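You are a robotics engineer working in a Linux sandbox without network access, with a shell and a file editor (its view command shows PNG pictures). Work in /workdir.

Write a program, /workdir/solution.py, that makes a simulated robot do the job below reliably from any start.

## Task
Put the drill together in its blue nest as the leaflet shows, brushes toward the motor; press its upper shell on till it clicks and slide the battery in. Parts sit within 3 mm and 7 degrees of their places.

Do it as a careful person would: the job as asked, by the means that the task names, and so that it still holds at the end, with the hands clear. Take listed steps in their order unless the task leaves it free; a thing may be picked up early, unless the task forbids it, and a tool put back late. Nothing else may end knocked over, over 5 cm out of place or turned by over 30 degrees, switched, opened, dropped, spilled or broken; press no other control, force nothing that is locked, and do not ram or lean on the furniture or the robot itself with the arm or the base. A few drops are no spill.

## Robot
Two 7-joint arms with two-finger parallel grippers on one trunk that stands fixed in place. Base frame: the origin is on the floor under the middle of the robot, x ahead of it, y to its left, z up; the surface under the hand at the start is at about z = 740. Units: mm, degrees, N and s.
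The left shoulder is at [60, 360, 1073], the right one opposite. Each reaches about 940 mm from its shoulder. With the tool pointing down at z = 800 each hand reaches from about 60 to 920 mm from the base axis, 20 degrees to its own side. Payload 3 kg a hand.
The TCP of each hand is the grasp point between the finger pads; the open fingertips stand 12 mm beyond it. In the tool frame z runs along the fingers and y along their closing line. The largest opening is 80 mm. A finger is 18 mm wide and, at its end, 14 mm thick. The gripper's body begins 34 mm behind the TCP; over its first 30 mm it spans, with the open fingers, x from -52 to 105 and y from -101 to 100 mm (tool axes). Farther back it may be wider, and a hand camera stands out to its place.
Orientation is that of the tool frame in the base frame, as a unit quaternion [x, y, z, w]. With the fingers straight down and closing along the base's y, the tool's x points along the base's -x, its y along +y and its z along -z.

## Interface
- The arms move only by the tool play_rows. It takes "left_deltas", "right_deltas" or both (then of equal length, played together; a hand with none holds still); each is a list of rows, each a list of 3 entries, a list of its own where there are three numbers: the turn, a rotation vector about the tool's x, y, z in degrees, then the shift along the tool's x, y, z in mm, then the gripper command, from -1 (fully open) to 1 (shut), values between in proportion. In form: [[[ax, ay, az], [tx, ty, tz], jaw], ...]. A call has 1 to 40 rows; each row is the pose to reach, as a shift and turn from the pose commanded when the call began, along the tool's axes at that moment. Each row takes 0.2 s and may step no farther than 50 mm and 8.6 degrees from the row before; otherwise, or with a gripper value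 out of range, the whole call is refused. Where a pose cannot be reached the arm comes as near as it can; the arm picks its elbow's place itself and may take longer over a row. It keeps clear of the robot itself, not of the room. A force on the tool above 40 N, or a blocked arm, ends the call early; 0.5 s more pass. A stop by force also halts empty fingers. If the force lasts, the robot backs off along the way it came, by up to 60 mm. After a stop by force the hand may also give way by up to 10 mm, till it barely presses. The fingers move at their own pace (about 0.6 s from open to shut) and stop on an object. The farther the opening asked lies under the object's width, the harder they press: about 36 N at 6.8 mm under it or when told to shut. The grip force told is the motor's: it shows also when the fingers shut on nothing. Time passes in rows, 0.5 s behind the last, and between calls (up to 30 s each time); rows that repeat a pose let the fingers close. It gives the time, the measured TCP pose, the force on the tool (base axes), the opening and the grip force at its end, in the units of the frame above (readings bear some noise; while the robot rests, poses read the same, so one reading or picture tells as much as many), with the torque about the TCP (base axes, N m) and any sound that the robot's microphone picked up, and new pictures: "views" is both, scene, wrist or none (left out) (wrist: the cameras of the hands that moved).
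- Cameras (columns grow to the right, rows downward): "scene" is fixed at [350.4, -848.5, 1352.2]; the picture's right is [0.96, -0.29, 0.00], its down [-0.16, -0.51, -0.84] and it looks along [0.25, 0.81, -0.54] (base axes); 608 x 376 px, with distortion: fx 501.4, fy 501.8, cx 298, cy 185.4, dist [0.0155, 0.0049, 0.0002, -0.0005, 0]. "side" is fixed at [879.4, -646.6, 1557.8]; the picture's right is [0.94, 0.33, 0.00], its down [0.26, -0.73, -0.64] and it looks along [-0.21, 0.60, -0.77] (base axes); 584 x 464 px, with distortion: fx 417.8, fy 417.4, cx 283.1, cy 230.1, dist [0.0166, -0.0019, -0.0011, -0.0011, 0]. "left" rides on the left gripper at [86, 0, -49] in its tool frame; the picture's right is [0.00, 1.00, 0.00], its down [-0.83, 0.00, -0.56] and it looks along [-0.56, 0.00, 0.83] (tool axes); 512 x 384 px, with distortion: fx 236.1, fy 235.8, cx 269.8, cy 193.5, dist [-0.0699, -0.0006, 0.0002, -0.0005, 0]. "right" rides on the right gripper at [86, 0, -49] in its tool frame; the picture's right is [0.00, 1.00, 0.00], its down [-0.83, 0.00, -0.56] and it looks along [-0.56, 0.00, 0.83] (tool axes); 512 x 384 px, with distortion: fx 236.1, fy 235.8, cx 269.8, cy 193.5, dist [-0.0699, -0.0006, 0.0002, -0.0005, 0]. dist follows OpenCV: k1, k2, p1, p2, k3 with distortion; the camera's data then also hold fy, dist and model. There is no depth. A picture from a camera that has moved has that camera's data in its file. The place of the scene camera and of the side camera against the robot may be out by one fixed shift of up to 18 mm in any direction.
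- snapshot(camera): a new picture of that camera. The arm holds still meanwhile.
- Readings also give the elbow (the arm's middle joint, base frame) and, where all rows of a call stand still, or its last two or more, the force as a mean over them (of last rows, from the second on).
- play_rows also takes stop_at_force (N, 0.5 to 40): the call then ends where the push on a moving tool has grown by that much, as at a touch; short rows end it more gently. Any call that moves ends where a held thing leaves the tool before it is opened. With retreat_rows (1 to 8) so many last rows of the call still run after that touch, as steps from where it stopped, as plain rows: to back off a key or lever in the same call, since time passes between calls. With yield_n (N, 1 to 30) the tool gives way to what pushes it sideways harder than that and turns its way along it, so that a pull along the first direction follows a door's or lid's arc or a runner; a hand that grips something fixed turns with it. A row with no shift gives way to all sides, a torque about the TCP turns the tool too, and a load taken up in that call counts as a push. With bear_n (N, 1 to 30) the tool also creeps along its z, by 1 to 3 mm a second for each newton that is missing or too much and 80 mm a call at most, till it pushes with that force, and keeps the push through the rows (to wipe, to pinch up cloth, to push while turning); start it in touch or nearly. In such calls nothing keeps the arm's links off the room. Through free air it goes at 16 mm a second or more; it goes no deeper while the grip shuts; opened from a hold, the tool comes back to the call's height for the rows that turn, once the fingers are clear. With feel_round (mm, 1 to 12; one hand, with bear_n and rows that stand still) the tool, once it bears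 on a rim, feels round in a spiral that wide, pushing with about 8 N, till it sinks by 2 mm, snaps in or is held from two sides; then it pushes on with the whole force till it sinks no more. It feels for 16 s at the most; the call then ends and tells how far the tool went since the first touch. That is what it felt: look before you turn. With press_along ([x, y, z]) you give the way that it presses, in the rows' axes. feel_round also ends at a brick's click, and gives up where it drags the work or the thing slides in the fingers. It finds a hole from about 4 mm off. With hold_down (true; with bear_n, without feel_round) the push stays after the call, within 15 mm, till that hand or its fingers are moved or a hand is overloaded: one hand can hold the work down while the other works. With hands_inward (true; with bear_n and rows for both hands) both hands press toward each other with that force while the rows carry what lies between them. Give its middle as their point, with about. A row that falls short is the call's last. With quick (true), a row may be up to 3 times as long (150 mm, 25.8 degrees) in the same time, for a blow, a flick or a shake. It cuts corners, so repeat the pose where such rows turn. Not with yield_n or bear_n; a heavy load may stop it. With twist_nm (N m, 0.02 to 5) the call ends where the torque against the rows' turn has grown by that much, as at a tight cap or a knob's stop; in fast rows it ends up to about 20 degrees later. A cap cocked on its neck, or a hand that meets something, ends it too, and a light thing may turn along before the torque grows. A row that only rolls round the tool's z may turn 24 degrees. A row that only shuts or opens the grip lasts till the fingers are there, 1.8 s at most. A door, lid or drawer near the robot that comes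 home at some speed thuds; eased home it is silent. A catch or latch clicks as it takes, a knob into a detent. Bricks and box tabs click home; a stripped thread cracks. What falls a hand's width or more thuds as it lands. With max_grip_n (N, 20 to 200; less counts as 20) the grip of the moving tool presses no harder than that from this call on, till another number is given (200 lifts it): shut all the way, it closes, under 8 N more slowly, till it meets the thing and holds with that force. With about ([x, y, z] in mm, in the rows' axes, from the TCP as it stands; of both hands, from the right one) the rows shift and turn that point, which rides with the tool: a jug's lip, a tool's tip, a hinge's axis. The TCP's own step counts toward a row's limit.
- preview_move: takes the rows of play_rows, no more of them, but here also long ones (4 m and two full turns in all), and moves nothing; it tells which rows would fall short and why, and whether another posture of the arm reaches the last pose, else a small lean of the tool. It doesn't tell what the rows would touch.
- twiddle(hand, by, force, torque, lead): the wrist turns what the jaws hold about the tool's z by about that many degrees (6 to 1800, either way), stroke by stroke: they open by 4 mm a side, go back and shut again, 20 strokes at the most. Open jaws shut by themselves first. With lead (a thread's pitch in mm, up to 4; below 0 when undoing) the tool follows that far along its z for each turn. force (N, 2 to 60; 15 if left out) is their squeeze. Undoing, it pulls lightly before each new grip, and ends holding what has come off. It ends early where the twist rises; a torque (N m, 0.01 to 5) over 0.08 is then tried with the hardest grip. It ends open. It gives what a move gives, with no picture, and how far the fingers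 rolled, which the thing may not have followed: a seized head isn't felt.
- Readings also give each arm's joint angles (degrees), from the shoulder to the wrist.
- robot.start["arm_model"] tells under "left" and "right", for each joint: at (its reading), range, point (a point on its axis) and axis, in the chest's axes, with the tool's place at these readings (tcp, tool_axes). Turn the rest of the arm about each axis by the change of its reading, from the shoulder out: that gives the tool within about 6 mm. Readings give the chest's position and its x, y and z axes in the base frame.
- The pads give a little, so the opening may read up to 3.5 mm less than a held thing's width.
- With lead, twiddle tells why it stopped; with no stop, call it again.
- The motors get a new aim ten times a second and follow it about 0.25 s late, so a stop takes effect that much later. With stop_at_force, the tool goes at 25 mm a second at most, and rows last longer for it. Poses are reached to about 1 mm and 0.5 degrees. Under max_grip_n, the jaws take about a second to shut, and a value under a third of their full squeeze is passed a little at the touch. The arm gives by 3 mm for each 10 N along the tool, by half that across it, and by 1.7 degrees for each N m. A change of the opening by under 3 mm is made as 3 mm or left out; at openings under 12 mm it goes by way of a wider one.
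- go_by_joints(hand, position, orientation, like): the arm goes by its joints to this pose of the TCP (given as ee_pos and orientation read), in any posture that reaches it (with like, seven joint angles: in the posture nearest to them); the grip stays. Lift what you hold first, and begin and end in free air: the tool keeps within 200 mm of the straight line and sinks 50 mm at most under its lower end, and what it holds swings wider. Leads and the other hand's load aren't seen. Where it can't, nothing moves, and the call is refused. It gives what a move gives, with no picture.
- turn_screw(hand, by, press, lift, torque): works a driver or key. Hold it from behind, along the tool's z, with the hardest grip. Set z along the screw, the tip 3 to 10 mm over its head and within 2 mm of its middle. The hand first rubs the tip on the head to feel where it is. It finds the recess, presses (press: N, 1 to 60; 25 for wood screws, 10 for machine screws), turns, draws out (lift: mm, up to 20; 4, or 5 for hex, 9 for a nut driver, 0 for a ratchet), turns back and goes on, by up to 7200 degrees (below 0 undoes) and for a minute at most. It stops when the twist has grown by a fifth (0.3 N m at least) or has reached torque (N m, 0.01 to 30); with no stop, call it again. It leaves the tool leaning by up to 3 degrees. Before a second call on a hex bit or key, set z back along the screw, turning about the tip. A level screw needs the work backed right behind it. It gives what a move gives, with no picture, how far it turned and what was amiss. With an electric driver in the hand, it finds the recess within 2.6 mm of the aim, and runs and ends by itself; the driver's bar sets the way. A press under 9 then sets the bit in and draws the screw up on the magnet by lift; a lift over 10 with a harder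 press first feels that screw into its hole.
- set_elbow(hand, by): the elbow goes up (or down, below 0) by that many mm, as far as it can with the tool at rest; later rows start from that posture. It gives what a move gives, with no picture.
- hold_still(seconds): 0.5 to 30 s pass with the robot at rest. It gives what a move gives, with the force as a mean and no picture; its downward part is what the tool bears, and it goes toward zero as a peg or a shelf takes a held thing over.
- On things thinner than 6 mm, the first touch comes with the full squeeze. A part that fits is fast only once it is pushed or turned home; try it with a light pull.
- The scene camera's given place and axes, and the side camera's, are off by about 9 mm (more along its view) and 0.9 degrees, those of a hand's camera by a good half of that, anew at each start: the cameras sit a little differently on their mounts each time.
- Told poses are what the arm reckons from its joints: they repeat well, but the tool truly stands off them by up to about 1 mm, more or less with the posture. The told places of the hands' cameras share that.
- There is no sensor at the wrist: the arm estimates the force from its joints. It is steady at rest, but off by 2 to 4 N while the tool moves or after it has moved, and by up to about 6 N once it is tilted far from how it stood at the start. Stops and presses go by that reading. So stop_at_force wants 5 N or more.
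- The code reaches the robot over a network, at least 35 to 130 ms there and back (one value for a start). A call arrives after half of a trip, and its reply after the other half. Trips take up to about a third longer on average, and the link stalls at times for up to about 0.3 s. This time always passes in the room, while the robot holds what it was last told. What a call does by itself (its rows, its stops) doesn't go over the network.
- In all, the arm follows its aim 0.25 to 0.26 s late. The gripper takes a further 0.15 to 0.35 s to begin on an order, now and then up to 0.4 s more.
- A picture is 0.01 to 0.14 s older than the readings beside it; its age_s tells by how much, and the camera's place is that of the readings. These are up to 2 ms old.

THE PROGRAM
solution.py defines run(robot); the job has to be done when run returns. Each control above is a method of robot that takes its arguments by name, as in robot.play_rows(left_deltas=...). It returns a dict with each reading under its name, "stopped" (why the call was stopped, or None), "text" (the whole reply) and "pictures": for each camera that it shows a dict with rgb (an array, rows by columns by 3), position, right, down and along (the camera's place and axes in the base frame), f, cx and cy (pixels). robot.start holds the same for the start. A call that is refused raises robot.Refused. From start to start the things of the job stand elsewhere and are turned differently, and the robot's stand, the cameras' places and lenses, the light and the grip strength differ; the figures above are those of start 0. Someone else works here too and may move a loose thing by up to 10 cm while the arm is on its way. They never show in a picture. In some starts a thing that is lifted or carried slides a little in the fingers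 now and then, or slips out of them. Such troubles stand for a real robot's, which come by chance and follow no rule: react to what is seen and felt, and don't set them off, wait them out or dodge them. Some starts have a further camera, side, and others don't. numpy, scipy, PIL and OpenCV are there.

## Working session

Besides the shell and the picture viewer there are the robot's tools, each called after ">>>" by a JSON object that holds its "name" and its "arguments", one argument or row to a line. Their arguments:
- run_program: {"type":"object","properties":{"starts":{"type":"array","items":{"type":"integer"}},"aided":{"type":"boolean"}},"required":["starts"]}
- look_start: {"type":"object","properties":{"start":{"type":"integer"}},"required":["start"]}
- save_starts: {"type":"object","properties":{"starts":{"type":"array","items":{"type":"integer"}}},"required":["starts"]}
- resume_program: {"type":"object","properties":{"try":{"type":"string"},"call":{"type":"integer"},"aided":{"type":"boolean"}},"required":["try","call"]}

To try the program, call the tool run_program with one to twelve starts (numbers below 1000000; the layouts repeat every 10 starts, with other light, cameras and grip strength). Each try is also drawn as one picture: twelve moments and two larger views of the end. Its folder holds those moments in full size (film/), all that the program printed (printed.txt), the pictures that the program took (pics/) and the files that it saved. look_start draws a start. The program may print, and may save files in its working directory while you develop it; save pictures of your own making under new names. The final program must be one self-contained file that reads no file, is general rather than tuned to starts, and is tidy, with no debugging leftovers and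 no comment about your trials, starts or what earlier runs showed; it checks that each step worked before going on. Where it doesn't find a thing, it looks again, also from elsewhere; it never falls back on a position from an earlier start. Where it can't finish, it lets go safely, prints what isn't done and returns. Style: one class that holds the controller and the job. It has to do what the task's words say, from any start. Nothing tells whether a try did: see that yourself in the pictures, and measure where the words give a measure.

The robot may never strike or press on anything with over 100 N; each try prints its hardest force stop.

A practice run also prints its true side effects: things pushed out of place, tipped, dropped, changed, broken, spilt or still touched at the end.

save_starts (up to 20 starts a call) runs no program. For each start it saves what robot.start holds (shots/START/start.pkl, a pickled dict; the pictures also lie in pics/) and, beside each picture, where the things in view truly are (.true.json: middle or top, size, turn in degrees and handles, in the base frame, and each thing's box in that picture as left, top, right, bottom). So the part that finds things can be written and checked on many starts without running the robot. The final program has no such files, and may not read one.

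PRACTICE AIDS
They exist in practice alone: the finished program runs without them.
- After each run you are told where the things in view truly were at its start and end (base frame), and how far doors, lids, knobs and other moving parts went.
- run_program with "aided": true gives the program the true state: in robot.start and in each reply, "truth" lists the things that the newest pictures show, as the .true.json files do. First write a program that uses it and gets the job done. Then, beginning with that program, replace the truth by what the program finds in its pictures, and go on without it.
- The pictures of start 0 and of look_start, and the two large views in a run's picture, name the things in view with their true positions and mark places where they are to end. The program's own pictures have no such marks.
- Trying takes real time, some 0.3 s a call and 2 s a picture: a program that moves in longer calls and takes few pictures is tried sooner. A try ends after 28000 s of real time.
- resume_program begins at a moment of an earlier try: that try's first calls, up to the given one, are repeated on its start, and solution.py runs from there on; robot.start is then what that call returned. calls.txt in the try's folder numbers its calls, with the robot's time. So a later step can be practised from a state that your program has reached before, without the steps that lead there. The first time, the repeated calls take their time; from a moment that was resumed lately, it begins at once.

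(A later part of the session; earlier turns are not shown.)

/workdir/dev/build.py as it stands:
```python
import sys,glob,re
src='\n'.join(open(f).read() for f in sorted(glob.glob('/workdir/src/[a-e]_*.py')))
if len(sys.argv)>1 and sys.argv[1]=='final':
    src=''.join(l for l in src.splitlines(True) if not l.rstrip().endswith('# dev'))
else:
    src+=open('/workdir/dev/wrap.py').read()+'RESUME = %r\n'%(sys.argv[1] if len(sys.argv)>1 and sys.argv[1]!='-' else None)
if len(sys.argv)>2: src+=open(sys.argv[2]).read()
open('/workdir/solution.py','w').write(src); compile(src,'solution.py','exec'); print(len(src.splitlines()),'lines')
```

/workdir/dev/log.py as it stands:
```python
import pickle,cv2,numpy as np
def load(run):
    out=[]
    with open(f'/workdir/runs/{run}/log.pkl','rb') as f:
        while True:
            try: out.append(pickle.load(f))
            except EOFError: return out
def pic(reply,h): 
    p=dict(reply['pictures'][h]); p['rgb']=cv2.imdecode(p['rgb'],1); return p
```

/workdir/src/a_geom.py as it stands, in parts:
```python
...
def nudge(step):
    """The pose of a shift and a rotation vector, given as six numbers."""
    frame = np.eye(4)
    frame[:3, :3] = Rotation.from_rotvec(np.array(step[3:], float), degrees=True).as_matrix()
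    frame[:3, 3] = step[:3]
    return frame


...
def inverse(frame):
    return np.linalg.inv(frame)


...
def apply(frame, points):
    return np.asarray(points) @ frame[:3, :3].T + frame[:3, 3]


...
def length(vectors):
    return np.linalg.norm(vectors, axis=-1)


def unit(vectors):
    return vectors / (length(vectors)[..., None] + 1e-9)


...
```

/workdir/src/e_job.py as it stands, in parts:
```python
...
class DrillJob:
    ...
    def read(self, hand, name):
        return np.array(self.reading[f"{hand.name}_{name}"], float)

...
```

```bash
cd /workdir; export OMP_NUM_THREADS=1; cat > dev/t37.py <<'E'
exec(open('/workdir/dev/rv.py').read())
rows=[]
for d in sorted(glob.glob('/workdir/runs/03[0-8]*/log.pkl')):
    run=d.split('/')[-2]; L=log.load(run)
    for n,name,args,r in L:
        for h,side in (('left',1),('right',-1)):
            if name=='play_rows' and h+'_deltas' in args:
                T=nudge(np.r_[r[h+'_ee_pos'],Rotation.from_quat(r[h+'_orientation']).as_rotvec(degrees=True)])
                sh=np.array(r['chest position'])+(60,360*side,0)
                x,y,z=apply(inverse(T),sh); radial=unit(np.array([x,y,0])); wrist=apply(T,88*radial+(0,0,-207))-sh
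                dist=length(wrist); out=unit(wrist*(1,1,0))
                fore=np.degrees(np.arccos(wrist[2]/dist)+np.arccos(np.clip((dist**2+393**2-327**2)/(2*dist*393),-1,1)))+12
                pitch=np.degrees(np.arctan2(T[:3,2]@out,T[2,2]))%360
                rows.append((pitch-fore,r[h+'_joint angles'][5],r[h+'_joint angles'][2],'joint 6' in r['text'],run,n,np.degrees(np.arccos(-T[2,2]))))
a=np.array([r[:3] for r in rows]); m=abs(a[:,2])<10; print('planar err',np.percentile(a[m,0]-a[m,1],[1,50,99]))
for r in sorted(rows)[:200]:
    if r[3] or r[0]<-15 and r[5]%3==0: print('%.0f j6 %.0f j3 %.0f'%r[:3],*r[3:6],'%.0f'%r[6])
print([r for r in rows if r[3]])
E
timeout 550 python3 dev/t37.py | tail -50
```

```text
planar err [-12.05  -0.08   0.2 ]
-67 j6 73 j3 -4 False 030_start34 351 78
-66 j6 72 j3 -4 False 030_start34 348 78
-57 j6 49 j3 -34 False 035_start53 168 75
-55 j6 49 j3 -36 False 035_start53 171 75
-46 j6 53 j3 -6 False 032_start47 366 78
-46 j6 53 j3 -6 False 032_start47 369 78
-46 j6 22 j3 -14 False 035_start55 171 44
-45 j6 21 j3 -14 False 035_start55 168 44
-45 j6 48 j3 54 False 032_start46 57 44
-44 j6 53 j3 7 False 035_start52 537 77
-44 j6 53 j3 7 False 035_start52 534 77
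-42 j6 45 j3 57 False 032_start46 60 44
-39 j6 17 j3 28 False 038_start60 81 35
-36 j6 14 j3 27 False 038_start60 84 35
-35 j6 75 j3 -3 False 032_start50 294 78
-35 j6 75 j3 -3 False 032_start50 291 78
-33 j6 -33 j3 -7 True 038_start56 90 44
-31 j6 67 j3 5 False 032_start47 438 78
-31 j6 67 j3 4 False 032_start47 441 78
-22 j6 24 j3 10 False 035_start51 294 35
-21 j6 10 j3 -20 False 031_start41 204 35
-19 j6 23 j3 10 False 035_start51 297 35
-17 j6 -5 j3 -57 False 030_start36 54 44
-15 j6 15 j3 5 False 038_start69 189 24
-15 j6 12 j3 -4 False 030_start39 369 24
[(np.float64(-32.97217598480867), -33.0, -7.1, True, '038_start56', 90, np.float64(43.95927075420598))]/workdir/dev/t37.py:14: RuntimeWarning: invalid value encountered in arccos
  rows.append((pitch-fore,r[h+'_joint angles'][5],r[h+'_joint angles'][2],'joint 6' in r['text'],run,n,np.degrees(np.arccos(-T[2,2]))))
```

```bash
cd /workdir && python3 dev/build.py final && wc -l solution.py && sed -n 1,420p solution.py
```

```text
1810 lines
1810 solution.py
"""Assemble the cordless drill in its nest.

Every part is a small model of convex solids. The hand cameras find the parts by
fitting these models to their pictures; the same models serve to plan free grips.
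Lengths are in mm, angles in degrees, poses are 4 x 4 matrices.
"""
from itertools import chain, islice, product
from types import SimpleNamespace as Record

import cv2
import numpy as np
from scipy.spatial import ConvexHull
from scipy.spatial.transform import Rotation

TABLE = 740.0


# ---------------------------------------------------------------- poses

def pose(position=(0, 0, 0), yaw=0.0, tilt=0.0, roll=0.0):
    frame = np.eye(4)
    frame[:3, :3] = Rotation.from_euler("ZYX", [yaw, tilt, roll], degrees=True).as_matrix()
    frame[:3, 3] = position
    return frame


def nudge(step):
    """The pose of a shift and a rotation vector, given as six numbers."""
    frame = np.eye(4)
    frame[:3, :3] = Rotation.from_rotvec(np.array(step[3:], float), degrees=True).as_matrix()
    frame[:3, 3] = step[:3]
    return frame


def raised(frame, height):
    return pose((0, 0, height)) @ frame


def pivot(point, **angles):
    """A turn about a point."""
    return pose(point, **angles) @ pose(np.negative(point))


def six(frame):
    return np.r_[frame[:3, 3], Rotation.from_matrix(frame[:3, :3]).as_rotvec(degrees=True)]


def inverse(frame):
    return np.linalg.inv(frame)


def angle_between(one, other):
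    return length(six(inverse(one) @ other)[3:])


def apply(frame, points):
    return np.asarray(points) @ frame[:3, :3].T + frame[:3, 3]


def heading(frame):
    return np.degrees(np.arctan2(frame[1, 0], frame[0, 0]))


def wrap(angle):
    return (angle + 180) % 360 - 180


def length(vectors):
    return np.linalg.norm(vectors, axis=-1)


def unit(vectors):
    return vectors / (length(vectors)[..., None] + 1e-9)


def dot(a, b):
    return (a * b).sum(-1)


# ---------------------------------------------------------------- solids

def span(limits):
    return (-limits, limits) if np.isscalar(limits) else limits


def block(material, x, y, z, bevel=0.0, foot=0.0, corner=0.0):
    """A box with bevelled top and foot edges; with a corner radius they are rounded instead."""
    (x0, x1), (y0, y1), (z0, z1) = sorted(span(x)), sorted(span(y)), z
    arc = np.linspace(0, np.pi / 2, 5 if corner else 2)
    levels = [(z + way * size * (1 - np.sin(a)), size * (1 - np.cos(a)))
              for z, way, size in ((z0, 1, foot), (z1, -1, bevel)) for a in (arc if size else arc[:1])]
    points = []
    for (height, inset), (cx, sx), (cy, sy) in product(levels, ((x0, -1), (x1, 1)), ((y0, -1), (y1, 1))):
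        radius = max(corner - inset, 0)
        for a in arc if corner else arc[:1]:
            points.append([cx - sx * (inset + radius - radius * np.cos(a)),
                           cy - sy * (inset + radius - radius * np.sin(a)), height])
    return material, np.array(points, float)


def drum(material, frame, *profile):
    """A body turned about the x axis of the frame, from (x, radius) pairs."""
    turns = np.arange(24) * np.pi / 12
    points = [[x, r * np.cos(a), r * np.sin(a)] for x, r in profile for a in turns]
    return material, apply(frame, points)


def placed(frame, solids):
    return [(material, apply(frame, points)) for material, points in solids]


def face_samples(triangles, step):
    """Evenly strewn points on triangles, and the triangle of each."""
    areas = length(np.cross(triangles[:, 1] - triangles[:, 0], triangles[:, 2] - triangles[:, 0])) / 2
    count = max(4, int(areas.sum() / step ** 2))
    order = np.arange(count) + 0.5
    owner = np.searchsorted(np.cumsum(areas), order / count * areas.sum())
    a, b = np.sqrt(order * 0.7548777 % 1), order * 0.5698403 % 1
    shares = np.stack([1 - a, a * (1 - b), a * b], 1)
    return (triangles[owner] * shares[..., None]).sum(1), owner, areas.sum() / count


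def shape(solids, step=1.5):
    """Planes, edge samples and face samples of a union of convex solids."""
    planes, spheres, edges, faces = [], [], [], []
    for material, points in solids:
        hull = ConvexHull(points)
        centre = (points.min(0) + points.max(0)) / 2
        spheres.append([*centre, length(points - centre).max()])
        planes.append(np.unique(hull.equations.round(5) + 0.0, axis=0))
        normals = hull.equations[:, :3]
        for i, k in product(range(len(normals)), range(3)):
            j = hull.neighbors[i, k]
            a, b = points[np.delete(hull.simplices[i], k)]
            size = length(b - a)
            if j > i and normals[i] @ normals[j] < 0.9999 and size > 0.4 * step:
                count = max(1, round(size / step))
                edges += [np.r_[a + (b - a) * (n + 0.5) / count, (b - a) / size, normals[i], normals[j], size / count]
                          for n in range(count)]
        spots, owner, area = face_samples(points[hull.simplices], 1.4 * step)
        faces.append(np.c_[spots, normals[owner], np.full((len(spots), 2), [area, MATERIAL[material]])])
    corners = np.concatenate([points for _, points in solids])
    counts = np.array([len(p) for p in planes])
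    body = Record(planes=np.concatenate(planes), count=counts, first=np.cumsum(counts) - counts,
                  spheres=np.array(spheres), solids=[points for _, points in solids],
                  material=np.array([MATERIAL[material] for material, _ in solids]),
                  corners=corners[ConvexHull(corners).vertices], low=corners.min(0), high=corners.max(0),
                  templates={})
    body.middle = (body.low + body.high) / 2
    body.radius = length(corners - body.middle).max()
    edges, faces = np.array(edges), np.concatenate(faces)
    body.edges = edges[clearance(body, edges[:, :3]) > -0.02]
    body.faces = faces[clearance(body, faces[:, :3] + 0.02 * faces[:, 3:6]) > 0]
    body.points = np.r_[body.edges[:, :3], body.faces[:, :3]]
    return body


def clearance(body, points):
    """How far points (in its frame) lie outside a shape, at least; negative inside."""
    heights = points @ body.planes[:, :3].T + body.planes[:, 3]
    return np.maximum.reduceat(heights, body.first, axis=1).min(1)


def toppled(body, down):
    """The direction, in its frame, that points down once a shape has fallen toward down and lies still."""
    planes = ConvexHull(body.corners).equations
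    depths = -(planes[:, :3] @ np.average(body.faces[:, :3], 0, body.faces[:, 6]) + planes[:, 3])
    for _ in range(5):
        down = planes[(planes[:, :3] @ down / depths).argmax(), :3]
    return down


def levelling(down):
    """The least turn that makes a direction point straight down."""
    return Rotation.align_vectors([[0, 0, -1]], [down])[0].as_matrix()


def centred(body, place, turn):
    frame = np.eye(4)
    frame[:3, :3], frame[:3, 3] = turn, place - turn @ body.middle
    return frame


def standing(body, spot, turn):
    """The pose of a shape that rests on a surface with its middle over a spot."""
    frame = centred(body, spot, turn)
    return raised(frame, spot[2] - apply(frame, body.corners)[:, 2].min())


def thing(body, frame):
    return Record(shape=body, pose=frame, lost=False)


def middle(item):
    return apply(item.pose, item.shape.middle)


def summit(item):
    return apply(item.pose, item.shape.corners)[:, 2].max()


def bottom(item):
    return apply(item.pose, item.shape.corners)[:, 2].min()


def distance(item, others, most):
    """How far a thing stays from others, at least; no more than most is told."""
    body = item.shape
    frames = inverse(item.pose) @ np.array([other.pose for other in others])
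    middles = dot(frames[:, :3, :3], np.array([other.shape.middle for other in others])[:, None]) + frames[:, :3, 3]
    for other, frame, gap in zip(others, frames, clearance(body, middles)):
        if gap < other.shape.radius + most:
            heights = (body.planes[:, :3] @ apply(frame, other.shape.corners).T).min(1) + body.planes[:, 3]
            if np.maximum.reduceat(heights, body.first).min() < most:
                points = apply(frame, other.shape.points)
                for i in (2, 0, 1):
                    points = points[(points[:, i] > body.low[i] - most) & (points[:, i] < body.high[i] + most)]
                most = clearance(body, points).min(initial=most)
    return most


def cast(scene, eye, targets):
    """First hits of the rays from eye to targets: share of the way, material and normal."""
    rays = targets - eye
    ways = unit(rays)
    share = np.full(len(rays), np.inf)
    material, normal = np.full(len(rays), -1), np.zeros_like(rays)
    for item in scene:
        body, turn = item.shape, item.pose[:3, :3]
        origin = (eye - item.pose[:3, 3]) @ turn
        spheres = body.spheres[:, :3] - origin
        least = np.sqrt(np.maximum(dot(spheres, spheres) - body.spheres[:, 3] ** 2, 0))
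        ray, solid = np.nonzero(ways @ (turn @ spheres.T) >= np.where(least > 0, least, -np.inf))
        if not len(ray):
            continue
        counts = body.count[solid]
        first = np.cumsum(counts) - counts
        plane = np.arange(counts.sum()) + np.repeat(body.first[solid] - first, counts)
        slope = np.einsum("ij,ij->i", np.repeat((rays @ turn)[ray], counts, 0), body.planes[plane, :3])
        meet = -(body.planes[:, :3] @ origin + body.planes[:, 3])[plane] / np.where(slope == 0, 1e-9, slope)
        entries = np.where(slope < 0, meet, -1)
        enter = np.maximum.reduceat(entries, first)
        face = np.maximum.reduceat(plane * (entries == np.repeat(enter, counts)), first)
        hits = np.flatnonzero((enter > 0) & (enter < share[ray])
                              & (enter < np.minimum.reduceat(np.where(slope < 0, 1e9, meet), first)))
        hits = hits[np.argsort(-enter[hits])]
        share[ray[hits]], material[ray[hits]] = enter[hits], body.material[solid[hits]]
        normal[ray[hits]] = body.planes[face[hits], :3] @ turn.T
    return share, material, normal



# ---------------------------------------------------------------- models

# Colour of each material against the table's, and how much darker its upright faces are.
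PALETTE = {
    "table": (0.94, 0.94, 0.94, 0.2), "paper": (1.12, 1.12, 1.1, 0.1), "plate": (0.4, 0.5, 0.65, 0.2),
    "rim": (0.62, 0.55, 0.76, 0.6), "floor": (0.3, 0.26, 0.36, 0.2), "purple": (0.74, 0.66, 0.88, 0.35),
    "black": (0.3, 0.3, 0.3, 0.3), "steel": (0.78, 0.78, 0.78, 0.33), "grey": (0.8, 0.8, 0.83, 0.4),
    "white": (1.2, 1.2, 1.2, 0.4), "cream": (1.1, 1.08, 1.02, 0.4), "brown": (0.4, 0.34, 0.27, 0.2),
    "lens": (1.05, 1.0, 0.75, 0.2), "yellow": (1.1, 0.95, 0.34, 0.4), "brass": (0.8, 0.64, 0.31, 0.25),
    "gold": (0.83, 0.68, 0.37, 0.25), "orange": (1.1, 0.76, 0.33, 0.35), "copper": (0.67, 0.34, 0.14, 0.25),
    "red": (0.95, 0.31, 0.28, 0.4), "green": (0.34, 0.58, 0.39, 0.4), "blue": (0.38, 0.47, 0.78, 0.35),
}
MATERIAL = {name: index for index, name in enumerate(PALETTE)}
COLOURS = np.array(list(PALETTE.values()))

# The shell's frame lies on the table under the middle of the barrel, x toward the filter.
HANDLE = pose((4, 0, 0), 10)
RIM = 30.0
SIDES = (-1, 1)


def wall(x, y, top=RIM):
    return [block("rim", x, y, (9, top))]


def pocket(x, y, a, b, top):
    return [solid for s in SIDES for solid in
            wall((x + s * a, x + s * (a - 1.1)), (y - b, y + b), top)
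            + wall((x - a + 1.1, x + a - 1.1), (y + s * b, y + s * (b - 1.1)), top)]


def bend(x, y, first, last):
    return [("rim", np.array([(x + r * np.cos(a), y + r * np.sin(a), z) for r, n in ((7, 5), (4, 2))
                              for a in np.radians(np.linspace(first, last, n)) for z in (12, RIM)]))]


def notched(*stations):
    """Stretches of wall between stations with their heights: full and notched by turns."""
    return [(pair, 19.2 if i % 2 else RIM) for i, pair in enumerate(zip(stations, stations[1:]))]


def lower_shell():
    barrel = [block("floor", 68, 25, (6, 9))] + wall((67.9, 70.9), 21) + wall((36, 63.9), (-28, -25))
    barrel += pocket(61.8, 0, 5.5, 17.5, 26.6)
    for x, top in notched(-63.9, -50, -32, 63.9):
        barrel += wall(x, (25, 28), top)
    for x, top in notched(-63.9, -59, -43, -19):
        barrel += wall(x, (-28, -25), top)
    handle = [block("floor", 22, (-149, -20), (6, 9.05))]
    for y, top in notched(-30, -32.4, -42.4, -52.4, -64.4, -144.2):
        handle += wall((-25, -22), y, top)
    for y, top in notched(-38, -127.8, -143):
        handle += wall((22, 25), y, top)
    for y, a, b in ((-58.4, 15.5, 15.5), (-81.9, 9, 9), (-97.15, 15.5, 6.76), (-109.85, 15.5, 7)):
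        handle += pocket(0, y, a, b, 23.4)
    for s in SIDES:
        barrel += wall((-70.9, -67.9), (16.5 * s, 21 * s)) + pocket(40.9, 15.5 * s, 8.5, 8, 25.4)
        barrel += bend(63.9, 21 * s, 0, 90 * s) + bend(-63.9, 21 * s, 180, 180 - 90 * s)
        for x, y in ((-20.6, 22.85), (-2.6, 20.3), (23.4, 20.3)):
            barrel += wall((x - 1.6, x + 1.6), (y * s, 25 * s), RIM - 0.05)
        handle += bend(18 * s, -144.2, 90 * s - 90, 3 * s - 90)
    body = shape(barrel + placed(HANDLE, handle), 3)
    body.edges = body.edges[(body.edges[:, [8, 11]].max(1) > 0.9) & (body.edges[:, 2] > 15)]
    return body


def upper_shell():
    vents = [block("black", (x - 1.1, x + 1.1), 11.8, (20, 24.1)) for x in (36, 42, 48, 54)]
    handle = [block("purple", 24.9, (-151, 0), (0, 23.98), 11.3, corner=7),
              block("black", 10.9, (-137.9, -49.4), (20, 24.1), corner=10.8)]
    return [block("purple", 70.8, 27.9, (0, 24), 11.3, corner=7),
            block("black", (-52, -2.1), 9.9, (20, 24.1))] + vents + placed(HANDLE, handle)


def wall_part(material, half, outer):
    """A part whose flanges straddle the shell's wall; its y points out of the shell."""
    return [block(material, half, (-4.35, outer), (0.4, 21), 1.3)] + [
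        block(material, half + 2.9, (1.95 * s, 4.3 * s), (0.4, 9.6)) for s in SIDES]


def motor():
    axis = pose((0, 0, 18.1))
    return [drum("steel", axis, (-21.3, 16.8), (-20.3, 17.8), (19.9, 17.8), (20.9, 16.8)),
            drum("black", axis, (-9.1, 17.9), (8.7, 17.9)), drum("steel", axis, (-23.7, 3.7), (-19, 3.7)),
            drum("copper", axis, (19, 14.9), (21, 14.9)), drum("copper", axis, (20, 6.6), (35.3, 6.6)),
            drum("steel", axis, (36.5, 8.3), (43.8, 8.3))]


def gear_unit():
    axis = pose((0, 0, 20.7))
    return [drum("steel", axis, (13.9, 17.1), (18, 20.6), (59.9, 20.6), (60.9, 19.6)),
            drum("steel", axis, (-5, 16.1), (18, 16.1)), drum("black", axis, (55, 5.5), (61, 5.5)),
            drum("black", axis, (-20.1, 19.1), (-19.1, 20.1), (1, 20.1), (2, 19.1)),
            drum("black", axis, (-25, 15), (-15, 15)),
            drum("black", axis, (-52.8, 15.7), (-49.8, 18.7), (-21.8, 18.7)),
            drum("steel", axis, (-56, 9), (-52.3, 14)), drum("steel", axis, (-62.6, 3), (-55, 4))]


def dark_square(inner, outer):
    """From the colours of an end's middle and rim: above 0 if it is the top of a brush holder."""
    return 0.72 - inner[0] / outer[0]


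def metal_cap(inner, _):
    """From the colour of an end's middle: above 0 if it is the top of the capacitor."""
    return inner[0] / inner[2] - 0.8


def kind(name, solids, seats, grips, symmetry=360, axis=None, topples=True, flip=None, mark=None,
         sags=False, entry=0.0, back=None):
    """A sort of part. A grip is (x, y, z of the TCP, closing direction, width, weight against it).

    It looks the same after a turn by symmetry about its z, and after any turn about its axis.
    It has the same shape when turned over about flip; then a mark may tell its top.
    One that sags leans out of its place.
    The hand brings it from back, if given, else from above, to entry over its seat.
    """
    body = shape(solids)
    if body.radius > 40:
        body = shape(solids, 3)
    ways = np.array([(1, 0, 0), (0, 1, 0), (-1, 0, 0), (0, -1, 0), (0, 0, 1)] * topples, float)
    back = back or (0, 0, max(RIM + 5 - seats[0][2, 3] - entry, 14))
    return Record(name=name, shape=body, seats=seats, grips=grips, symmetry=symmetry, axis=axis, flip=flip,
                  mark=mark, sags=sags,
                  downs=[np.array([0, 0, -1.0])] + [toppled(body, way) for way in ways],
                  entry=pose((0, 0, entry)), back=np.array(back, float))


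def kinds():
    """The parts in the leaflet's order; seats are poses in the shell's frame."""
    upright = pose(tilt=-90)
    return [
        kind("brush holder",
             [block("brass", 6, 5.5, (0, 24), 0.6, 1), block("black", 2.8, (0, 7.7), (8.3, 15.9)),
              block("black", 2.9, (-0.9, 5.1), (20, 24.1))],
             [pose((40.9, 15.5 * s, 18), 90 + 90 * s) for s in SIDES],
             [(0, 0, 26, 0, 12, 0), (0, 0, 28.5, 90, 11, 3)], flip=(0, 1, 0), mark=dark_square),
        kind("dust filter",
             [block("cream", 3.5, 15, (0, 26), 0.8, 1)]
             + [block("brown", 3.55, (y - 1.85, y + 1.85), (4.2, 21.8)) for y in range(-10, 11, 5)],
             [pose((61.8, 0, 17))], [(0, 0, 27, 90, 30, 0), (0, 0, 29.5, 0, 7, 2)], 180, flip=(0, 1, 0)),
        kind("reversing lever", wall_part("yellow", 4.45, 11.3),
             [HANDLE @ pose((-23.5, -37.4, 19.2), 90)],
             [(0, 3.5, 23.8, 0, 9, 0), (0, 3.5, 23.8, 90, 15.6, 1)], sags=True),
        kind("work light",
             wall_part("white", 7.5, 6.4) + [drum("lens", pose((0, 0, 12), 90), (5, 4.5), (6.9, 4.5))],
             [pose((-51, -26.5, 19.2), 180)], [(0, 1, 23.8, 90, 11, 0), (0, 1, 23.8, 0, 15, 1)]),
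        kind("speed slide",
             wall_part("red", 8.5, 6.4) + [block("red", (x - 0.5, x + 0.5), (5, 7), (6, 18)) for x in (-4, 0, 4)],
             [pose((-41, 26.5, 19.2))], [(0, 1, 23.8, 90, 11, 0), (0, 1, 23.8, 0, 17, 1)]),
        kind("belt clip", wall_part("steel", 7, 7.4) + [block("steel", (-29.8, 6.8), (5.6, 7.5), (7.2, 19.6))],
             [HANDLE @ pose((23.5, -135.4, 19.2), -90)],
             [(0, 1.5, 23.8, 90, 12, 0), (0, -4.5, 23.8, 0, 14, 3)], sags=True),
        kind("motor", motor(), [pose((11, 0, 11.9))], [(0, 0, 27, 90, 36, 0), (10, 0, 21, 0, 67.5, 3)],
             axis=(1, 0, 0), topples=False, entry=3.7),
        kind("gear unit", gear_unit(), [pose((-75.3, 0, 9.3))],
             [(-10, 0, 23.2, 90, 40, 0), (-35, 0, 23.2, 90, 37.4, 3)], axis=(1, 0, 0), topples=False),
        kind("terminal block",
             [block("grey", 13, 4.5, (0, 30), 1, 1)]
             + [block("gold", (4.55 * s, 9.45 * s), 4.6, (12.2, 30.05)) for s in SIDES],
             [HANDLE @ pose((0, -109.85, 14.4))], [(0, 0, 30, 90, 9, 0), (0, 0, 30, 0, 26, 1)], 180),
        kind("control board",
             [block("green", 13, 4.2, (0, 32), 0.7, 1)]
             + [block(material, (2.65 * s, 9.35 * s), 4.35, z) for s in SIDES
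                for material, z in (("black", (13, 24.6)), ("steel", (24.6, 29.3)))],
             [HANDLE @ pose((0, -97.15, 14))], [(0, 3.5, 30.5, 0, 26, 0), (0, 0, 30.5, 90, 8.6, 1)], 180),
        kind("capacitor",
             [drum("blue", upright, (0, 6.45), (29.4, 6.45), (30, 5.85)),
```

```bash
cd /workdir && sed -n 420,880p solution.py
```

```text
             [drum("blue", upright, (0, 6.45), (29.4, 6.45), (30, 5.85)),
              drum("steel", upright, (28, 5.15), (30.1, 5.15))],
             [HANDLE @ pose((0, -81.9, 14.4))], [(0, 1.5, 30.3, 0, 13, 0)], 15, axis=(0, 0, 1),
             flip=(0, 1, 0), mark=metal_cap),
        kind("trigger switch",
             [block("black", 12.95, 12.95, (0, 32), 0.6, 1.2), block("orange", (-28, -12), 5.55, (10.7, 21.5)),
              block("orange", (-36.9, -27), 12.9, (8.1, 24.9))],
             [HANDLE @ pose((0, -58.4, 14))], [(0, 0, 37.6, 0, 26, 1), (0, 0, 30.5, 90, 26, 0)], flip=(1, 0, 0)),
        kind("upper shell", upper_shell(), [pose((0, 0, RIM))],
             [(*apply(HANDLE, (0, -85, 14.5)), 10, 50, 0), (-36, 0, 14.5, 90, 56, 3)], topples=False),
        kind("battery",
             [block("orange", 24.8, (-35.1, 0), (0, 48), 5, 5, 5.1), block("black", 16.9, (-2, 31.5), (9.2, 39.1)),
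              block("black", 16.8, (-27.5, -7.9), (45, 48.1))]
             + [block("gold", (3.85 * s, 10.1 * s), (18.4, 27.7), (35, 39.2)) for s in SIDES],
             [HANDLE @ pose((0, -151.5, 6))], [(0, -17.5, 32, 0, 50, 0)], entry=0.6, back=(0, -35, 0)),
    ]


def nest_plate():
    """The blue plate with its label, chuck rest and pegs, in the shell's frame."""
    spots = [pose((x, y, 0)) for x, y in ((-31.5, -33), (52, -33), (76, 0), (50, 33), (-14, 33))]
    spots += [HANDLE @ pose((30 * s, y, 0)) for s in SIDES for y in (-90.3, -114.4)]
    body = shape([block("plate", (-143.6, 86.4), (-189.5, 43.5), (0, 6)),
                  block("paper", (-126.9, -42.9), (-148, -123.8), (5, 6.5)),
                  block("paper", (-125.7, -111.7), 12, (5, 11))]
                 + [solid for spot in spots for solid in placed(spot, [block("steel", 3.6, 3.6, (5, 23))])], 3)
    body.edges = body.edges[(body.edges[:, 2] < 12) & (abs(body.edges[:, 5]) < 0.5)]
    return body


def nest_sketch():
    """Plate and shell as they look from afar."""
    return shape([block("plate", (-143.6, 86.4), (-189.5, 43.5), (0, 6)), block("rim", 70.8, 27.9, (6, RIM))]
                 + placed(HANDLE, [block("rim", 24.9, (-151, 0), (6, RIM - 0.05))]), 5)


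def leaflet():
    """A tent card; its x runs from the foot of the printed face to the back."""
    return shape([("paper", np.array([(x, 212 * s, z) for s in SIDES
                                      for x, z in ((0, 0), (0, 7), (185, 268), (195, 0))], float))], 6)


CARD_FACE = pose((0, 0, 7), tilt=-56)


def hand_parts():
    """In the tool's frame: the gripper's body with its camera, and the finger on the side of +y."""
    body = [("white", np.array([(a * x, b * 101, z) for x, z in ((21, -34), (33, -64), (33, -115))
                                for a in SIDES for b in SIDES], float)),
            block("black", (-54, 0), 20, (-88, -43)), block("black", (0, 80), 12, (-88, -56)),
            block("black", (72, 109), 20, (-88, -44)), block("white", 46, 92, (-165, -110)),
            block("white", 70, 70, (-290, -165))]
    knuckle = np.array([(9 * s, y, z) for s in SIDES for y, z in
                        ((0, 0), (14, 0), (0, -36), (27, -22), (27, -36))], float)
    return shape(body, 8), shape([block("black", 9, (0, 14), (-6, 11.5)), ("white", knuckle)], 3)



# ---------------------------------------------------------------- pictures

def table_colour(rgb, guess):
    """The colour of the table in a picture, or the guess if little of it shows."""
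    spots = rgb[:2 * len(rgb) // 3:4, ::4].reshape(-1, 3) + 1.0
    tint, usual = np.log(spots[:, ::2] / spots[:, 1:2]), np.log(guess[::2] / guess[1])
    for radius in (0.15, 0.08, 0.05):
        plain = (length(tint - usual) < radius) & (spots[:, 1] > 70)
        if plain.mean() < 0.25:
            return guess
        usual = np.median(tint[plain], axis=0)
    return np.percentile(spots[plain, 1], 70) * np.exp([usual[0], 0, usual[1]])


def camera_pose(picture):
    axes = Rotation.from_matrix(np.array([picture["right"], picture["down"], picture["along"]]).T)
    return nudge(np.r_[picture["position"], axes.as_rotvec(degrees=True)])


def straighten(picture, white):
    """A picture without lens distortion, coloured against white, with its valid pixels."""
    rows, columns = picture["rgb"].shape[:2]
    lens = np.array([[picture["f"], 0, picture["cx"]], [0, picture.get("fy", picture["f"]), picture["cy"]], [0, 0, 1]])
    wide = lens + [[0, 0, 40], [0, 0, 24], [0, 0, 0]]
    source, _ = cv2.initUndistortRectifyMap(lens, np.array(picture.get("dist", np.zeros(5)), float), None, wide,
                                            (columns + 80, rows + 24), cv2.CV_32FC2)
    image = cv2.remap((picture["rgb"] / white).astype(np.float32), source, None, cv2.INTER_CUBIC, None,
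                      cv2.BORDER_REPLICATE)
    valid = np.pad(((source > 3) & (source < (columns - 4, rows - 4))).all(2)[1:-1, 1:-1], 1)
    return Record(image=np.maximum(image, 0), valid=valid, focal=wide[[0, 1], [0, 1]], centre=wide[:2, 2])


def project(view, points):
    local = (points - view.pose[:3, 3]) @ view.pose[:3, :3]
    return local[..., :2] / np.maximum(local[..., 2:], 1e-3) * view.focal + view.centre


def rays(view, pixels):
    return np.c_[(pixels - view.centre) / view.focal, np.ones(len(pixels))] @ view.pose[:3, :3].T


def sample(image, pixels):
    """Interpolated picture values at a two-dimensional array of pixels."""
    return cv2.remap(image, pixels.astype(np.float32), None, cv2.INTER_LINEAR, borderMode=cv2.BORDER_REPLICATE)


def flat_index(view, pixels):
    """Index of the nearest pixel; what lies outside falls on the invalid border."""
    rows, columns = view.valid.shape
    return (np.clip(pixels[..., 1] + 0.5, 0, rows - 1).astype(np.int32) * columns
            + np.clip(pixels[..., 0] + 0.5, 0, columns - 1).astype(np.int32))


def in_frame(view, pixels):
    return view.valid.ravel()[flat_index(view, pixels)]


def shaded(material, normal):
    return COLOURS[material, :3] * (1 - COLOURS[material, 3:4] * (1 - normal[:, 2:]))


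def outline(item, eye, scene, crease=0.5):
    """The edge samples of a thing that show from eye, with the colour step expected across each."""
    edges = item.shape.edges
    towards = apply(inverse(item.pose), eye) - edges[:, :3]
    one, two = dot(towards, edges[:, 6:9]) > 0, dot(towards, edges[:, 9:12]) > 0
    edges = edges[(one != two) | (one & (dot(edges[:, 6:9], edges[:, 9:12]) < crease))]
    points, along = apply(item.pose, edges[:, :3]), edges[:, 3:6] @ item.pose[:3, :3].T
    depth = length(points - eye)
    shows = cast(scene, eye, points)[0] > 1 - 0.3 / depth
    points, along, depth, size = points[shows], along[shows], depth[shows], edges[shows, 12]
    across = unit(np.cross(points - eye, along))
    (share_a, material_a, normal_a), (share_b, material_b, normal_b) = (
        cast(scene, eye, points + side * across) for side in (0.35, -0.35))
    alike = material_a == material_b
    flush = alike & (dot(normal_a, normal_b) > crease) & (
        abs(np.minimum(share_a, 9) - np.minimum(share_b, 9)) * depth < 2.5)
    step = shaded(material_a, normal_a) - shaded(material_b, normal_b)
    step[(material_a < 0) | (material_b < 0) | (length(step) < 0.45)] = 0
    size = size * length(np.cross(unit(points - eye), along))
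    return Record(points=points[~flush], across=across[~flush], step=unit(step[~flush]), size=size[~flush])


def profiles(item, view, scene, reach):
    """Edge strength along the normal of each shown edge sample, in half pixels out to reach."""
    edge = outline(item, view.pose[:3, 3], scene)
    pixels = project(view, edge.points)
    keep = in_frame(view, pixels)
    if not keep.any():
        return None
    points, pixels, step = edge.points[keep], pixels[keep], edge.step[keep]
    slopes = np.stack([project(view, points + 0.1 * axis) - pixels for axis in np.eye(3)], -1) * 10
    along = np.cross(edge.across[keep], unit(points - view.pose[:3, 3]))
    tangent = unit(dot(slopes, along[:, None]))
    normal = tangent[:, ::-1] * [1, -1]
    normal *= np.sign(dot(normal, dot(slopes, edge.across[keep][:, None])))[:, None]
    offsets = np.arange(-reach - 1, reach + 1.1, 0.5)
    line = pixels[:, None] + offsets[:, None] * normal[:, None]
    colours = sum(sample(view.image, line + k * tangent[:, None]) for k in (-1, 0, 1)) / 3
    change = (colours[:, 2:] - colours[:, :-2]) / (colours[:, 2:] + colours[:, :-2] + 0.5).mean(2, keepdims=True)
    strength = np.where(step.any(1)[:, None], np.maximum(dot(change, step[:, None]), 0), length(change))
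    gradient = (slopes * normal[..., None]).sum(1)
    return Record(points=points, gradient=gradient, strength=strength, offsets=offsets[1:-1],
                  size=edge.size[keep] * length(gradient))


def peaks(profile):
    """Offset in pixels of the best edge on each profile, and how much it is to be trusted."""
    strength, offsets = profile.strength, profile.offsets
    before, here, after = strength[:, :-2], strength[:, 1:-1], strength[:, 2:]
    height = here * ((here >= before) & (here > after)) * np.exp(-0.5 * (offsets[1:-1] / offsets[-2]) ** 2)
    rows, best = np.arange(len(height)), height.argmax(1)
    a, b, c = before[rows, best], here[rows, best], after[rows, best]
    offset = offsets[1:-1][best] + 0.25 * np.clip((c - a) / np.maximum(2 * b - a - c, 1e-9), -1, 1)
    trust = np.clip((height.max(1) - 0.02) / 0.08, 0, 1)
    return offset, trust * np.minimum(profile.size, 3) / 3


def levers(profile, frame):
    """Pixel shift of each edge sample for each of the six small motions of a frame."""
    gradient = profile.gradient @ frame[:3, :3]
    return np.c_[gradient, np.radians(np.cross(apply(inverse(frame), profile.points), gradient))]


def solve(rows, offsets, trust, stiffness, strain, scale):
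    """Robust least squares step under a prior."""
    step = np.zeros(rows.shape[1])
    for widen in (3, 2, 1, 1, 1):
        weight = trust / (1 + ((offsets - rows @ step) / (scale * widen)) ** 2) / 0.5 ** 2
        normal = (rows.T * weight) @ rows + np.diag(stiffness)
        step = np.linalg.solve(normal, rows.T @ (weight * offsets) - stiffness * strain)
    return step


def refine(item, views, scene, freedom, reaches=(4, 2.5, 1.5, 1.5)):
    """Fit a thing's pose to the edges in views; freedom is the prior's spread along its own axes.

    Returns the share of its outline that lies on picture edges.
    """
    start, stiffness, support = item.pose, 1 / np.maximum(freedom, 1e-3) ** 2, 0.0
    for reach in reaches:
        found = [profiles(item, view, [item] + scene + view.near, reach) for view in views]
        found = [profile for profile in found if profile]
        if not found:
            break
        rows = np.concatenate([levers(profile, item.pose) for profile in found])
        offsets, trust = np.concatenate([peaks(profile) for profile in found], axis=1)
        step = solve(rows, offsets, trust, stiffness, six(inverse(start) @ item.pose), reach / 4)
        item.pose = item.pose @ nudge(step)
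        whole = sum(np.minimum(profile.size, 3).sum() / 3 for profile in found)
        support = trust @ (abs(offsets - rows @ step) < 0.8) / whole
    return support


def calibrate(views, camera, nest, scene):
    """Fit a camera's pose on its tool together with the poses of shell and plate; returns the first."""
    shell, plate = nest
    start, stiffness = camera, 1 / np.array([5, 5, 5, 1, 1, 1, 5, 5, 0.01, 0.01, 0.01, 0.5,
                                             0.3, 0.3, 0.01, 0.01, 0.01, 0.1]) ** 2
    for reach in (10, 7, 5, 3, 2, 1.5):
        rows, edges = [], []
        for view, item in product(views, nest):
            view.pose = view.tool @ camera
            profile = profiles(item, view, nest + scene + view.near, reach)
            if profile:
                own = levers(profile, item.pose)
                rows.append(np.c_[-levers(profile, view.pose), own, own * (item is plate)])
                edges.append(peaks(profile))
        strain = np.r_[six(inverse(start) @ camera), np.zeros(6), six(inverse(shell.pose) @ plate.pose)]
        step = solve(np.concatenate(rows), *np.concatenate(edges, 1), stiffness, strain, reach / 4)
        camera = camera @ nudge(step[:6])
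        shell.pose, plate.pose = shell.pose @ nudge(step[6:12]), plate.pose @ nudge(step[6:12] + step[12:])
    for view in views:
        view.pose = view.tool @ camera
    return camera


# ---------------------------------------------------------------- searching

EDGE, RING = -1, -2


def tints(colours):
    """Red and blue against green, and brightness, all as logarithms."""
    logs = np.log(colours + 0.08)
    return np.stack([logs[..., 0] - logs[..., 1], logs[..., 2] - logs[..., 1], logs.mean(-1)], -1)


def likeness(features, material):
    """How usual tints are for a material: its hue is steady, its depth and brightness less so."""
    usual = tints(COLOURS[material, :3] * (1 - COLOURS[material, 3] / 2))
    depth, hue = length(usual[:2]), np.arctan2(usual[1], usual[0])
    spread = np.array([0.035 + 0.28 * depth, 0.03 + 0.03 * depth, 0.38 if material else 0.2])
    scaled = (features - usual.astype(np.float32)) @ (pose(yaw=np.degrees(hue))[:3, :3] / spread).astype(np.float32)
    return np.exp(-0.5 * dot(scaled, scaled)) / spread.prod()


def grown(mask, size=5):
    return cv2.dilate(mask.astype(np.uint8), np.ones((size, size), np.uint8)) > 0


def silhouettes(view, items):
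    """The material and the outline in pixels of each solid of the things."""
    return [(material, cv2.convexHull(np.clip(project(view, apply(item.pose, points)), -5000, 5000).astype(np.int32)))
            for item in items for points, material in zip(item.shape.solids, item.shape.material)]


def painted(view, outlines, filled=True):
    mask = np.zeros(view.valid.shape, np.uint8)
    for _, corners in outlines:
        cv2.drawContours(mask, [corners], 0, 1, cv2.FILLED if filled else 1)
    return grown(mask)


def cover(view, items):
    """The pixels that the things hide."""
    return painted(view, silhouettes(view, items))


def evidence(view, known=(), hidden=()):
    """Maps of a picture for searching. Known things are background; what hidden ones cover is left out.

    An edge is a complex number whose angle is twice that of its normal.
    """
    smooth, outlines = cv2.GaussianBlur(view.image, None, 0.6), silhouettes(view, known)
    features = tints(smooth)
    level = cv2.medianBlur(np.clip(features[::4, ::4, 2] * 100 + 150, 100, 180).astype(np.uint8), 15)
    features[..., 2] -= cv2.resize((level.astype(np.float32) - 150) / 100, view.valid.shape[::-1])
    usual = likeness(features, MATERIAL["table"]) * grown(~painted(view, outlines), 9)
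    for material in {material for material, _ in outlines}:
        mask = painted(view, [solid for solid in outlines if solid[0] == material])
        usual[mask] = np.maximum(usual[mask], likeness(features[mask], material))
    dx, dy = (cv2.Sobel(np.log(smooth + 0.25), cv2.CV_32F, a, 1 - a, scale=1 / 8) for a in (1, 0))
    doubled = ((dx + 1j * dy) ** 2).sum(2)
    size = np.sqrt(abs(doubled))
    strength = np.clip((size - 0.012) / (1.4 * cv2.blur(size, (7, 7)) + 0.015), 0, 1)
    fresh = strength * (~painted(view, outlines, filled=False) | grown(usual < 1))
    return Record(view=view, features=features, usual=usual, odds={}, blurred={},
                  ground=0.85 * usual + 0.05 * likeness(features, MATERIAL["plate"]) + 0.2,
                  edges=doubled / (size ** 2 + 1e-9) * (0.7 * fresh + 0.3 * strength),
                  busy=cv2.blur(np.maximum(fresh, usual < 1), (9, 9)),
                  free=view.valid & ~cover(view, [*hidden, *view.near]))


def odds(maps, material):
    """For each pixel, the log odds of a material against the background."""
    if material not in maps.odds:
        chance = 0.9 * likeness(maps.features, material) + 0.03 * maps.usual + 0.2
        maps.odds[material] = (np.log(chance / maps.ground) / 5).astype(np.float16).ravel()
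    return maps.odds[material]


def blurred(maps, blur):
    if blur not in maps.blurred:
        edges = maps.edges * maps.free
        real, imaginary = (cv2.GaussianBlur(part.copy(), None, blur) for part in (edges.real, edges.imag))
        maps.blurred[blur] = ((real + 1j * imaginary) * np.hypot(1, blur)).astype(np.complex64).ravel()
    return maps.blurred[blur]


def spaced(rows, count, weight):
    """So many of the rows, spread by their weights (column 6), which then sum to weight."""
    chosen = rows[np.searchsorted(np.cumsum(rows[:, 6]), (np.arange(count) + 0.5) / count * rows[:, 6].sum())]
    chosen[:, 6] = weight / count
    return chosen


def template(body, towards):
    """Samples of a shape seen from a direction in its frame: edges, faces and a ring about it.

    Rows hold point, edge direction, weight and material (or EDGE or RING).
    """
    key = tuple(np.round(5 * unit(towards)))
    if key not in body.templates:
        way = unit(np.array(key))
        item, eye = thing(body, np.eye(4)), body.middle + way * (150 + 2 * body.radius)
        edge = outline(item, eye, [item], 0.8)
        lines = np.c_[edge.points, np.cross(edge.across, way), edge.size, np.full(len(edge.size), EDGE)]
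        faces = body.faces[body.faces[:, 3:6] @ way > 0.1]
        faces = faces[::1 + len(faces) // 300]
        faces = faces[cast([item], eye, faces[:, :3])[0] > 0.9999]
        faces[:, 6] *= faces[:, 3:6] @ way
        side = unit(np.cross(way, [0.3, 0.2, 0.1]))
        outward = np.array([side * np.cos(a) + np.cross(way, side) * np.sin(a) for a in np.arange(16) * np.pi / 8])
        ring = body.corners[(outward @ body.corners.T).argmax(1)] + 9 * outward
        body.templates[key] = np.concatenate([spaced(lines, 80, 0.7), spaced(faces, 48, 0.3),
                                              np.c_[ring, outward, np.full((16, 2), [0.5 / 16, RING])]])
    return body.templates[key]


def scores(maps, body, centres, turns, blur=0.5):
    """How well a shape fits a picture, for each place of its middle and each turn."""
    view = maps.view
    eye, axes = view.pose[:3, 3], view.pose[:3, :3]
    stride = 2 if blur > 1 else 1
    rows = np.array([template(body, (eye - centres.mean(0)) @ turn)[::stride] for turn in turns])
    to_camera = turns.transpose(0, 2, 1) @ axes
    local = (((centres - eye) @ axes).astype(np.float32)[:, None, None]
             + ((rows[..., :3] - body.middle) @ to_camera).astype(np.float32))
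    index = flat_index(view, local[..., :2] / np.maximum(local[..., 2:], 1) * view.focal + view.centre)
    mean, along = local.mean(0), rows[..., 3:6] @ to_camera
    tangent = unit(along[..., :2] * mean[..., 2:] - mean[..., :2] * along[..., 2:])
    values = np.empty(index.shape, np.float32)
    for material in np.unique(rows[..., 7]).astype(int):
        mine = rows[..., 7] == material
        if material == EDGE:
            values[:, mine] = -(blurred(maps, blur)[index[:, mine]] * (tangent[mine] @ [1, -1j]) ** 2).real
        elif material == RING:
            values[:, mine] = -maps.busy.ravel()[index[:, mine]]
        else:
            values[:, mine] = odds(maps, material)[index[:, mine]]
    return stride * dot(values * maps.free.ravel()[index], rows[..., 6])


def best_maps(atlas, point, count=3):
    """The pictures that show a point best."""
    around = point + 10 * np.r_[np.eye(3), -np.eye(3), np.zeros((3, 3))]
    shown = [maps.free.ravel()[flat_index(maps.view, project(maps.view, around))].mean() for maps in atlas]
    order = np.argsort([length(maps.view.pose[:3, 3] - point) + 300 * (1 - share) for maps, share in zip(atlas, shown)])
    return [atlas[i] for i in order if shown[i] > 0.4][:count]


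def grid(centre, reach, pitch):
    """Points on a level grid about a centre."""
    x, y = (np.arange(-(r // pitch), r // pitch + 1) * pitch for r in np.broadcast_to(reach, 2))
    return centre + np.stack(np.broadcast_arrays(x[:, None], y, 0.0), -1).reshape(-1, 3)


def yawed(turn, angles):
    return np.array([pose(yaw=angle)[:3, :3] @ turn for angle in angles])


def matches(body, atlas, centres, turns, pitch):
    """The fair matches of a coarse search, as (score, place, turn)."""
    seen = busy = 0
    for maps in atlas:
        index = flat_index(maps.view, project(maps.view, centres))
        seen = seen + maps.free.ravel()[index]
        busy = busy + maps.free.ravel()[index] * (maps.busy.ravel()[index] > 0.1)
    centres = centres[(seen > 0) & (busy >= 0.6 * seen * (body.radius < 35))]
    tiles = np.unique(centres[:, :2] // (10 * pitch), axis=0, return_inverse=True)[1].ravel()
    for tile in set(tiles):
        places = centres[tiles == tile]
        chosen = best_maps(atlas, places.mean(0))
        total = sum(scores(maps, body, places, turns,
                           1.5 if length(places[0] - maps.view.pose[:3, 3]) > 45 * pitch else 3) for maps in chosen)
        if chosen:
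            total /= max(len(chosen), min(len(atlas), 2))
            yield from ((total[i, j], places[i], turns[j]) for i, j in zip(*np.nonzero(total > 0.7 * total.max())))


def polish(body, atlas, place, turn, scene, pitch=4.0, sweep=15.0, loose=False):
    """Search finely near a guess and fit the edges; the thing with its score, or None.

    It keeps its height and lean unless it is loose.
    """
    chosen, steps = best_maps(atlas, place), np.linspace(-1, 1, 7)
    if not chosen:
        return None
    shifts = np.array(list(product(steps, steps, steps[::2] if loose else [0])))
    spins = np.array(list(product(steps[::3], repeat=3) if loose else product([0], [0], steps)))
    for share, blur in ((0.8, 1.5), (0.5, 1.0), (0.3, 0.5)) if loose else ((1, 1.0), (1 / 3, 0.5)):
        places = place + 1.5 * pitch * share * shifts
        turns = Rotation.from_rotvec(sweep * share * spins, degrees=True).as_matrix() @ turn
        total = sum(scores(maps, body, places, turns, blur) for maps in chosen)
        i, j = np.unravel_index(total.argmax(), total.shape)
        place, turn = places[i], turns[j]
    item, up = thing(body, centred(body, place, turn)), abs(turn[2])
    freedom = (2, 2, 2, 6, 6, 6) if loose else np.r_[2 - 1.7 * up, 5 * up]
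    item.support = refine(item, [maps.view for maps in chosen], scene, freedom, (2.5, 1.5))
    item.score = sum(scores(maps, body, middle(item)[None], item.pose[None, :3, :3]).item()
                     for maps in chosen) / max(len(chosen), min(len(atlas), 2))
    return item


def identify(body, atlas, trials, scene, pitch, count=8, alike=3, loose=False):
    """The best match of a shape, or None; a trial is an array of places for its middle with one of turns.

    So many guesses are polished, no more than alike of them at one place.
    """
    found, guesses = [match for trial in trials for match in matches(body, atlas, *trial, pitch)], []
    for _, place, turn in sorted(found, key=lambda match: -match[0]):
        rivals = [other for spot, other in guesses if length(place - spot) < max(3 * pitch, body.radius)]
        if len(rivals) < alike and all(np.trace(turn.T @ other) < 2.4 for other in rivals):
            guesses.append((place, turn))
        if len(guesses) == count:
            break
    items = [polish(body, atlas, place, turn, scene, pitch, loose=loose) for place, turn in guesses]
    return max(filter(None, items), key=lambda item: item.score, default=None)


def merit(item):
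    """How far colours and outline both bear a match out."""
    return np.sqrt(max(item.score, 0) * item.support)


def top_sign(item, views, scene, mark):
    """How strongly the mark on a thing's top shows at that end (above 0) rather than at its foot."""
    inner = grid(np.array([0, 2, 0]), 1.5, 0.75)
    outer = np.array([(0, -3.2, 0)] + [(x * s, y, 0) for x, y in ((4.4, 0), (4.4, 3), (3, -3.2)) for s in SIDES])
    total = 0.0
    for view, side in product(views, SIDES):
        end, eye = item.pose @ pose((0, 0, (1 + side) * item.shape.middle[2])), view.pose[:3, 3]
```

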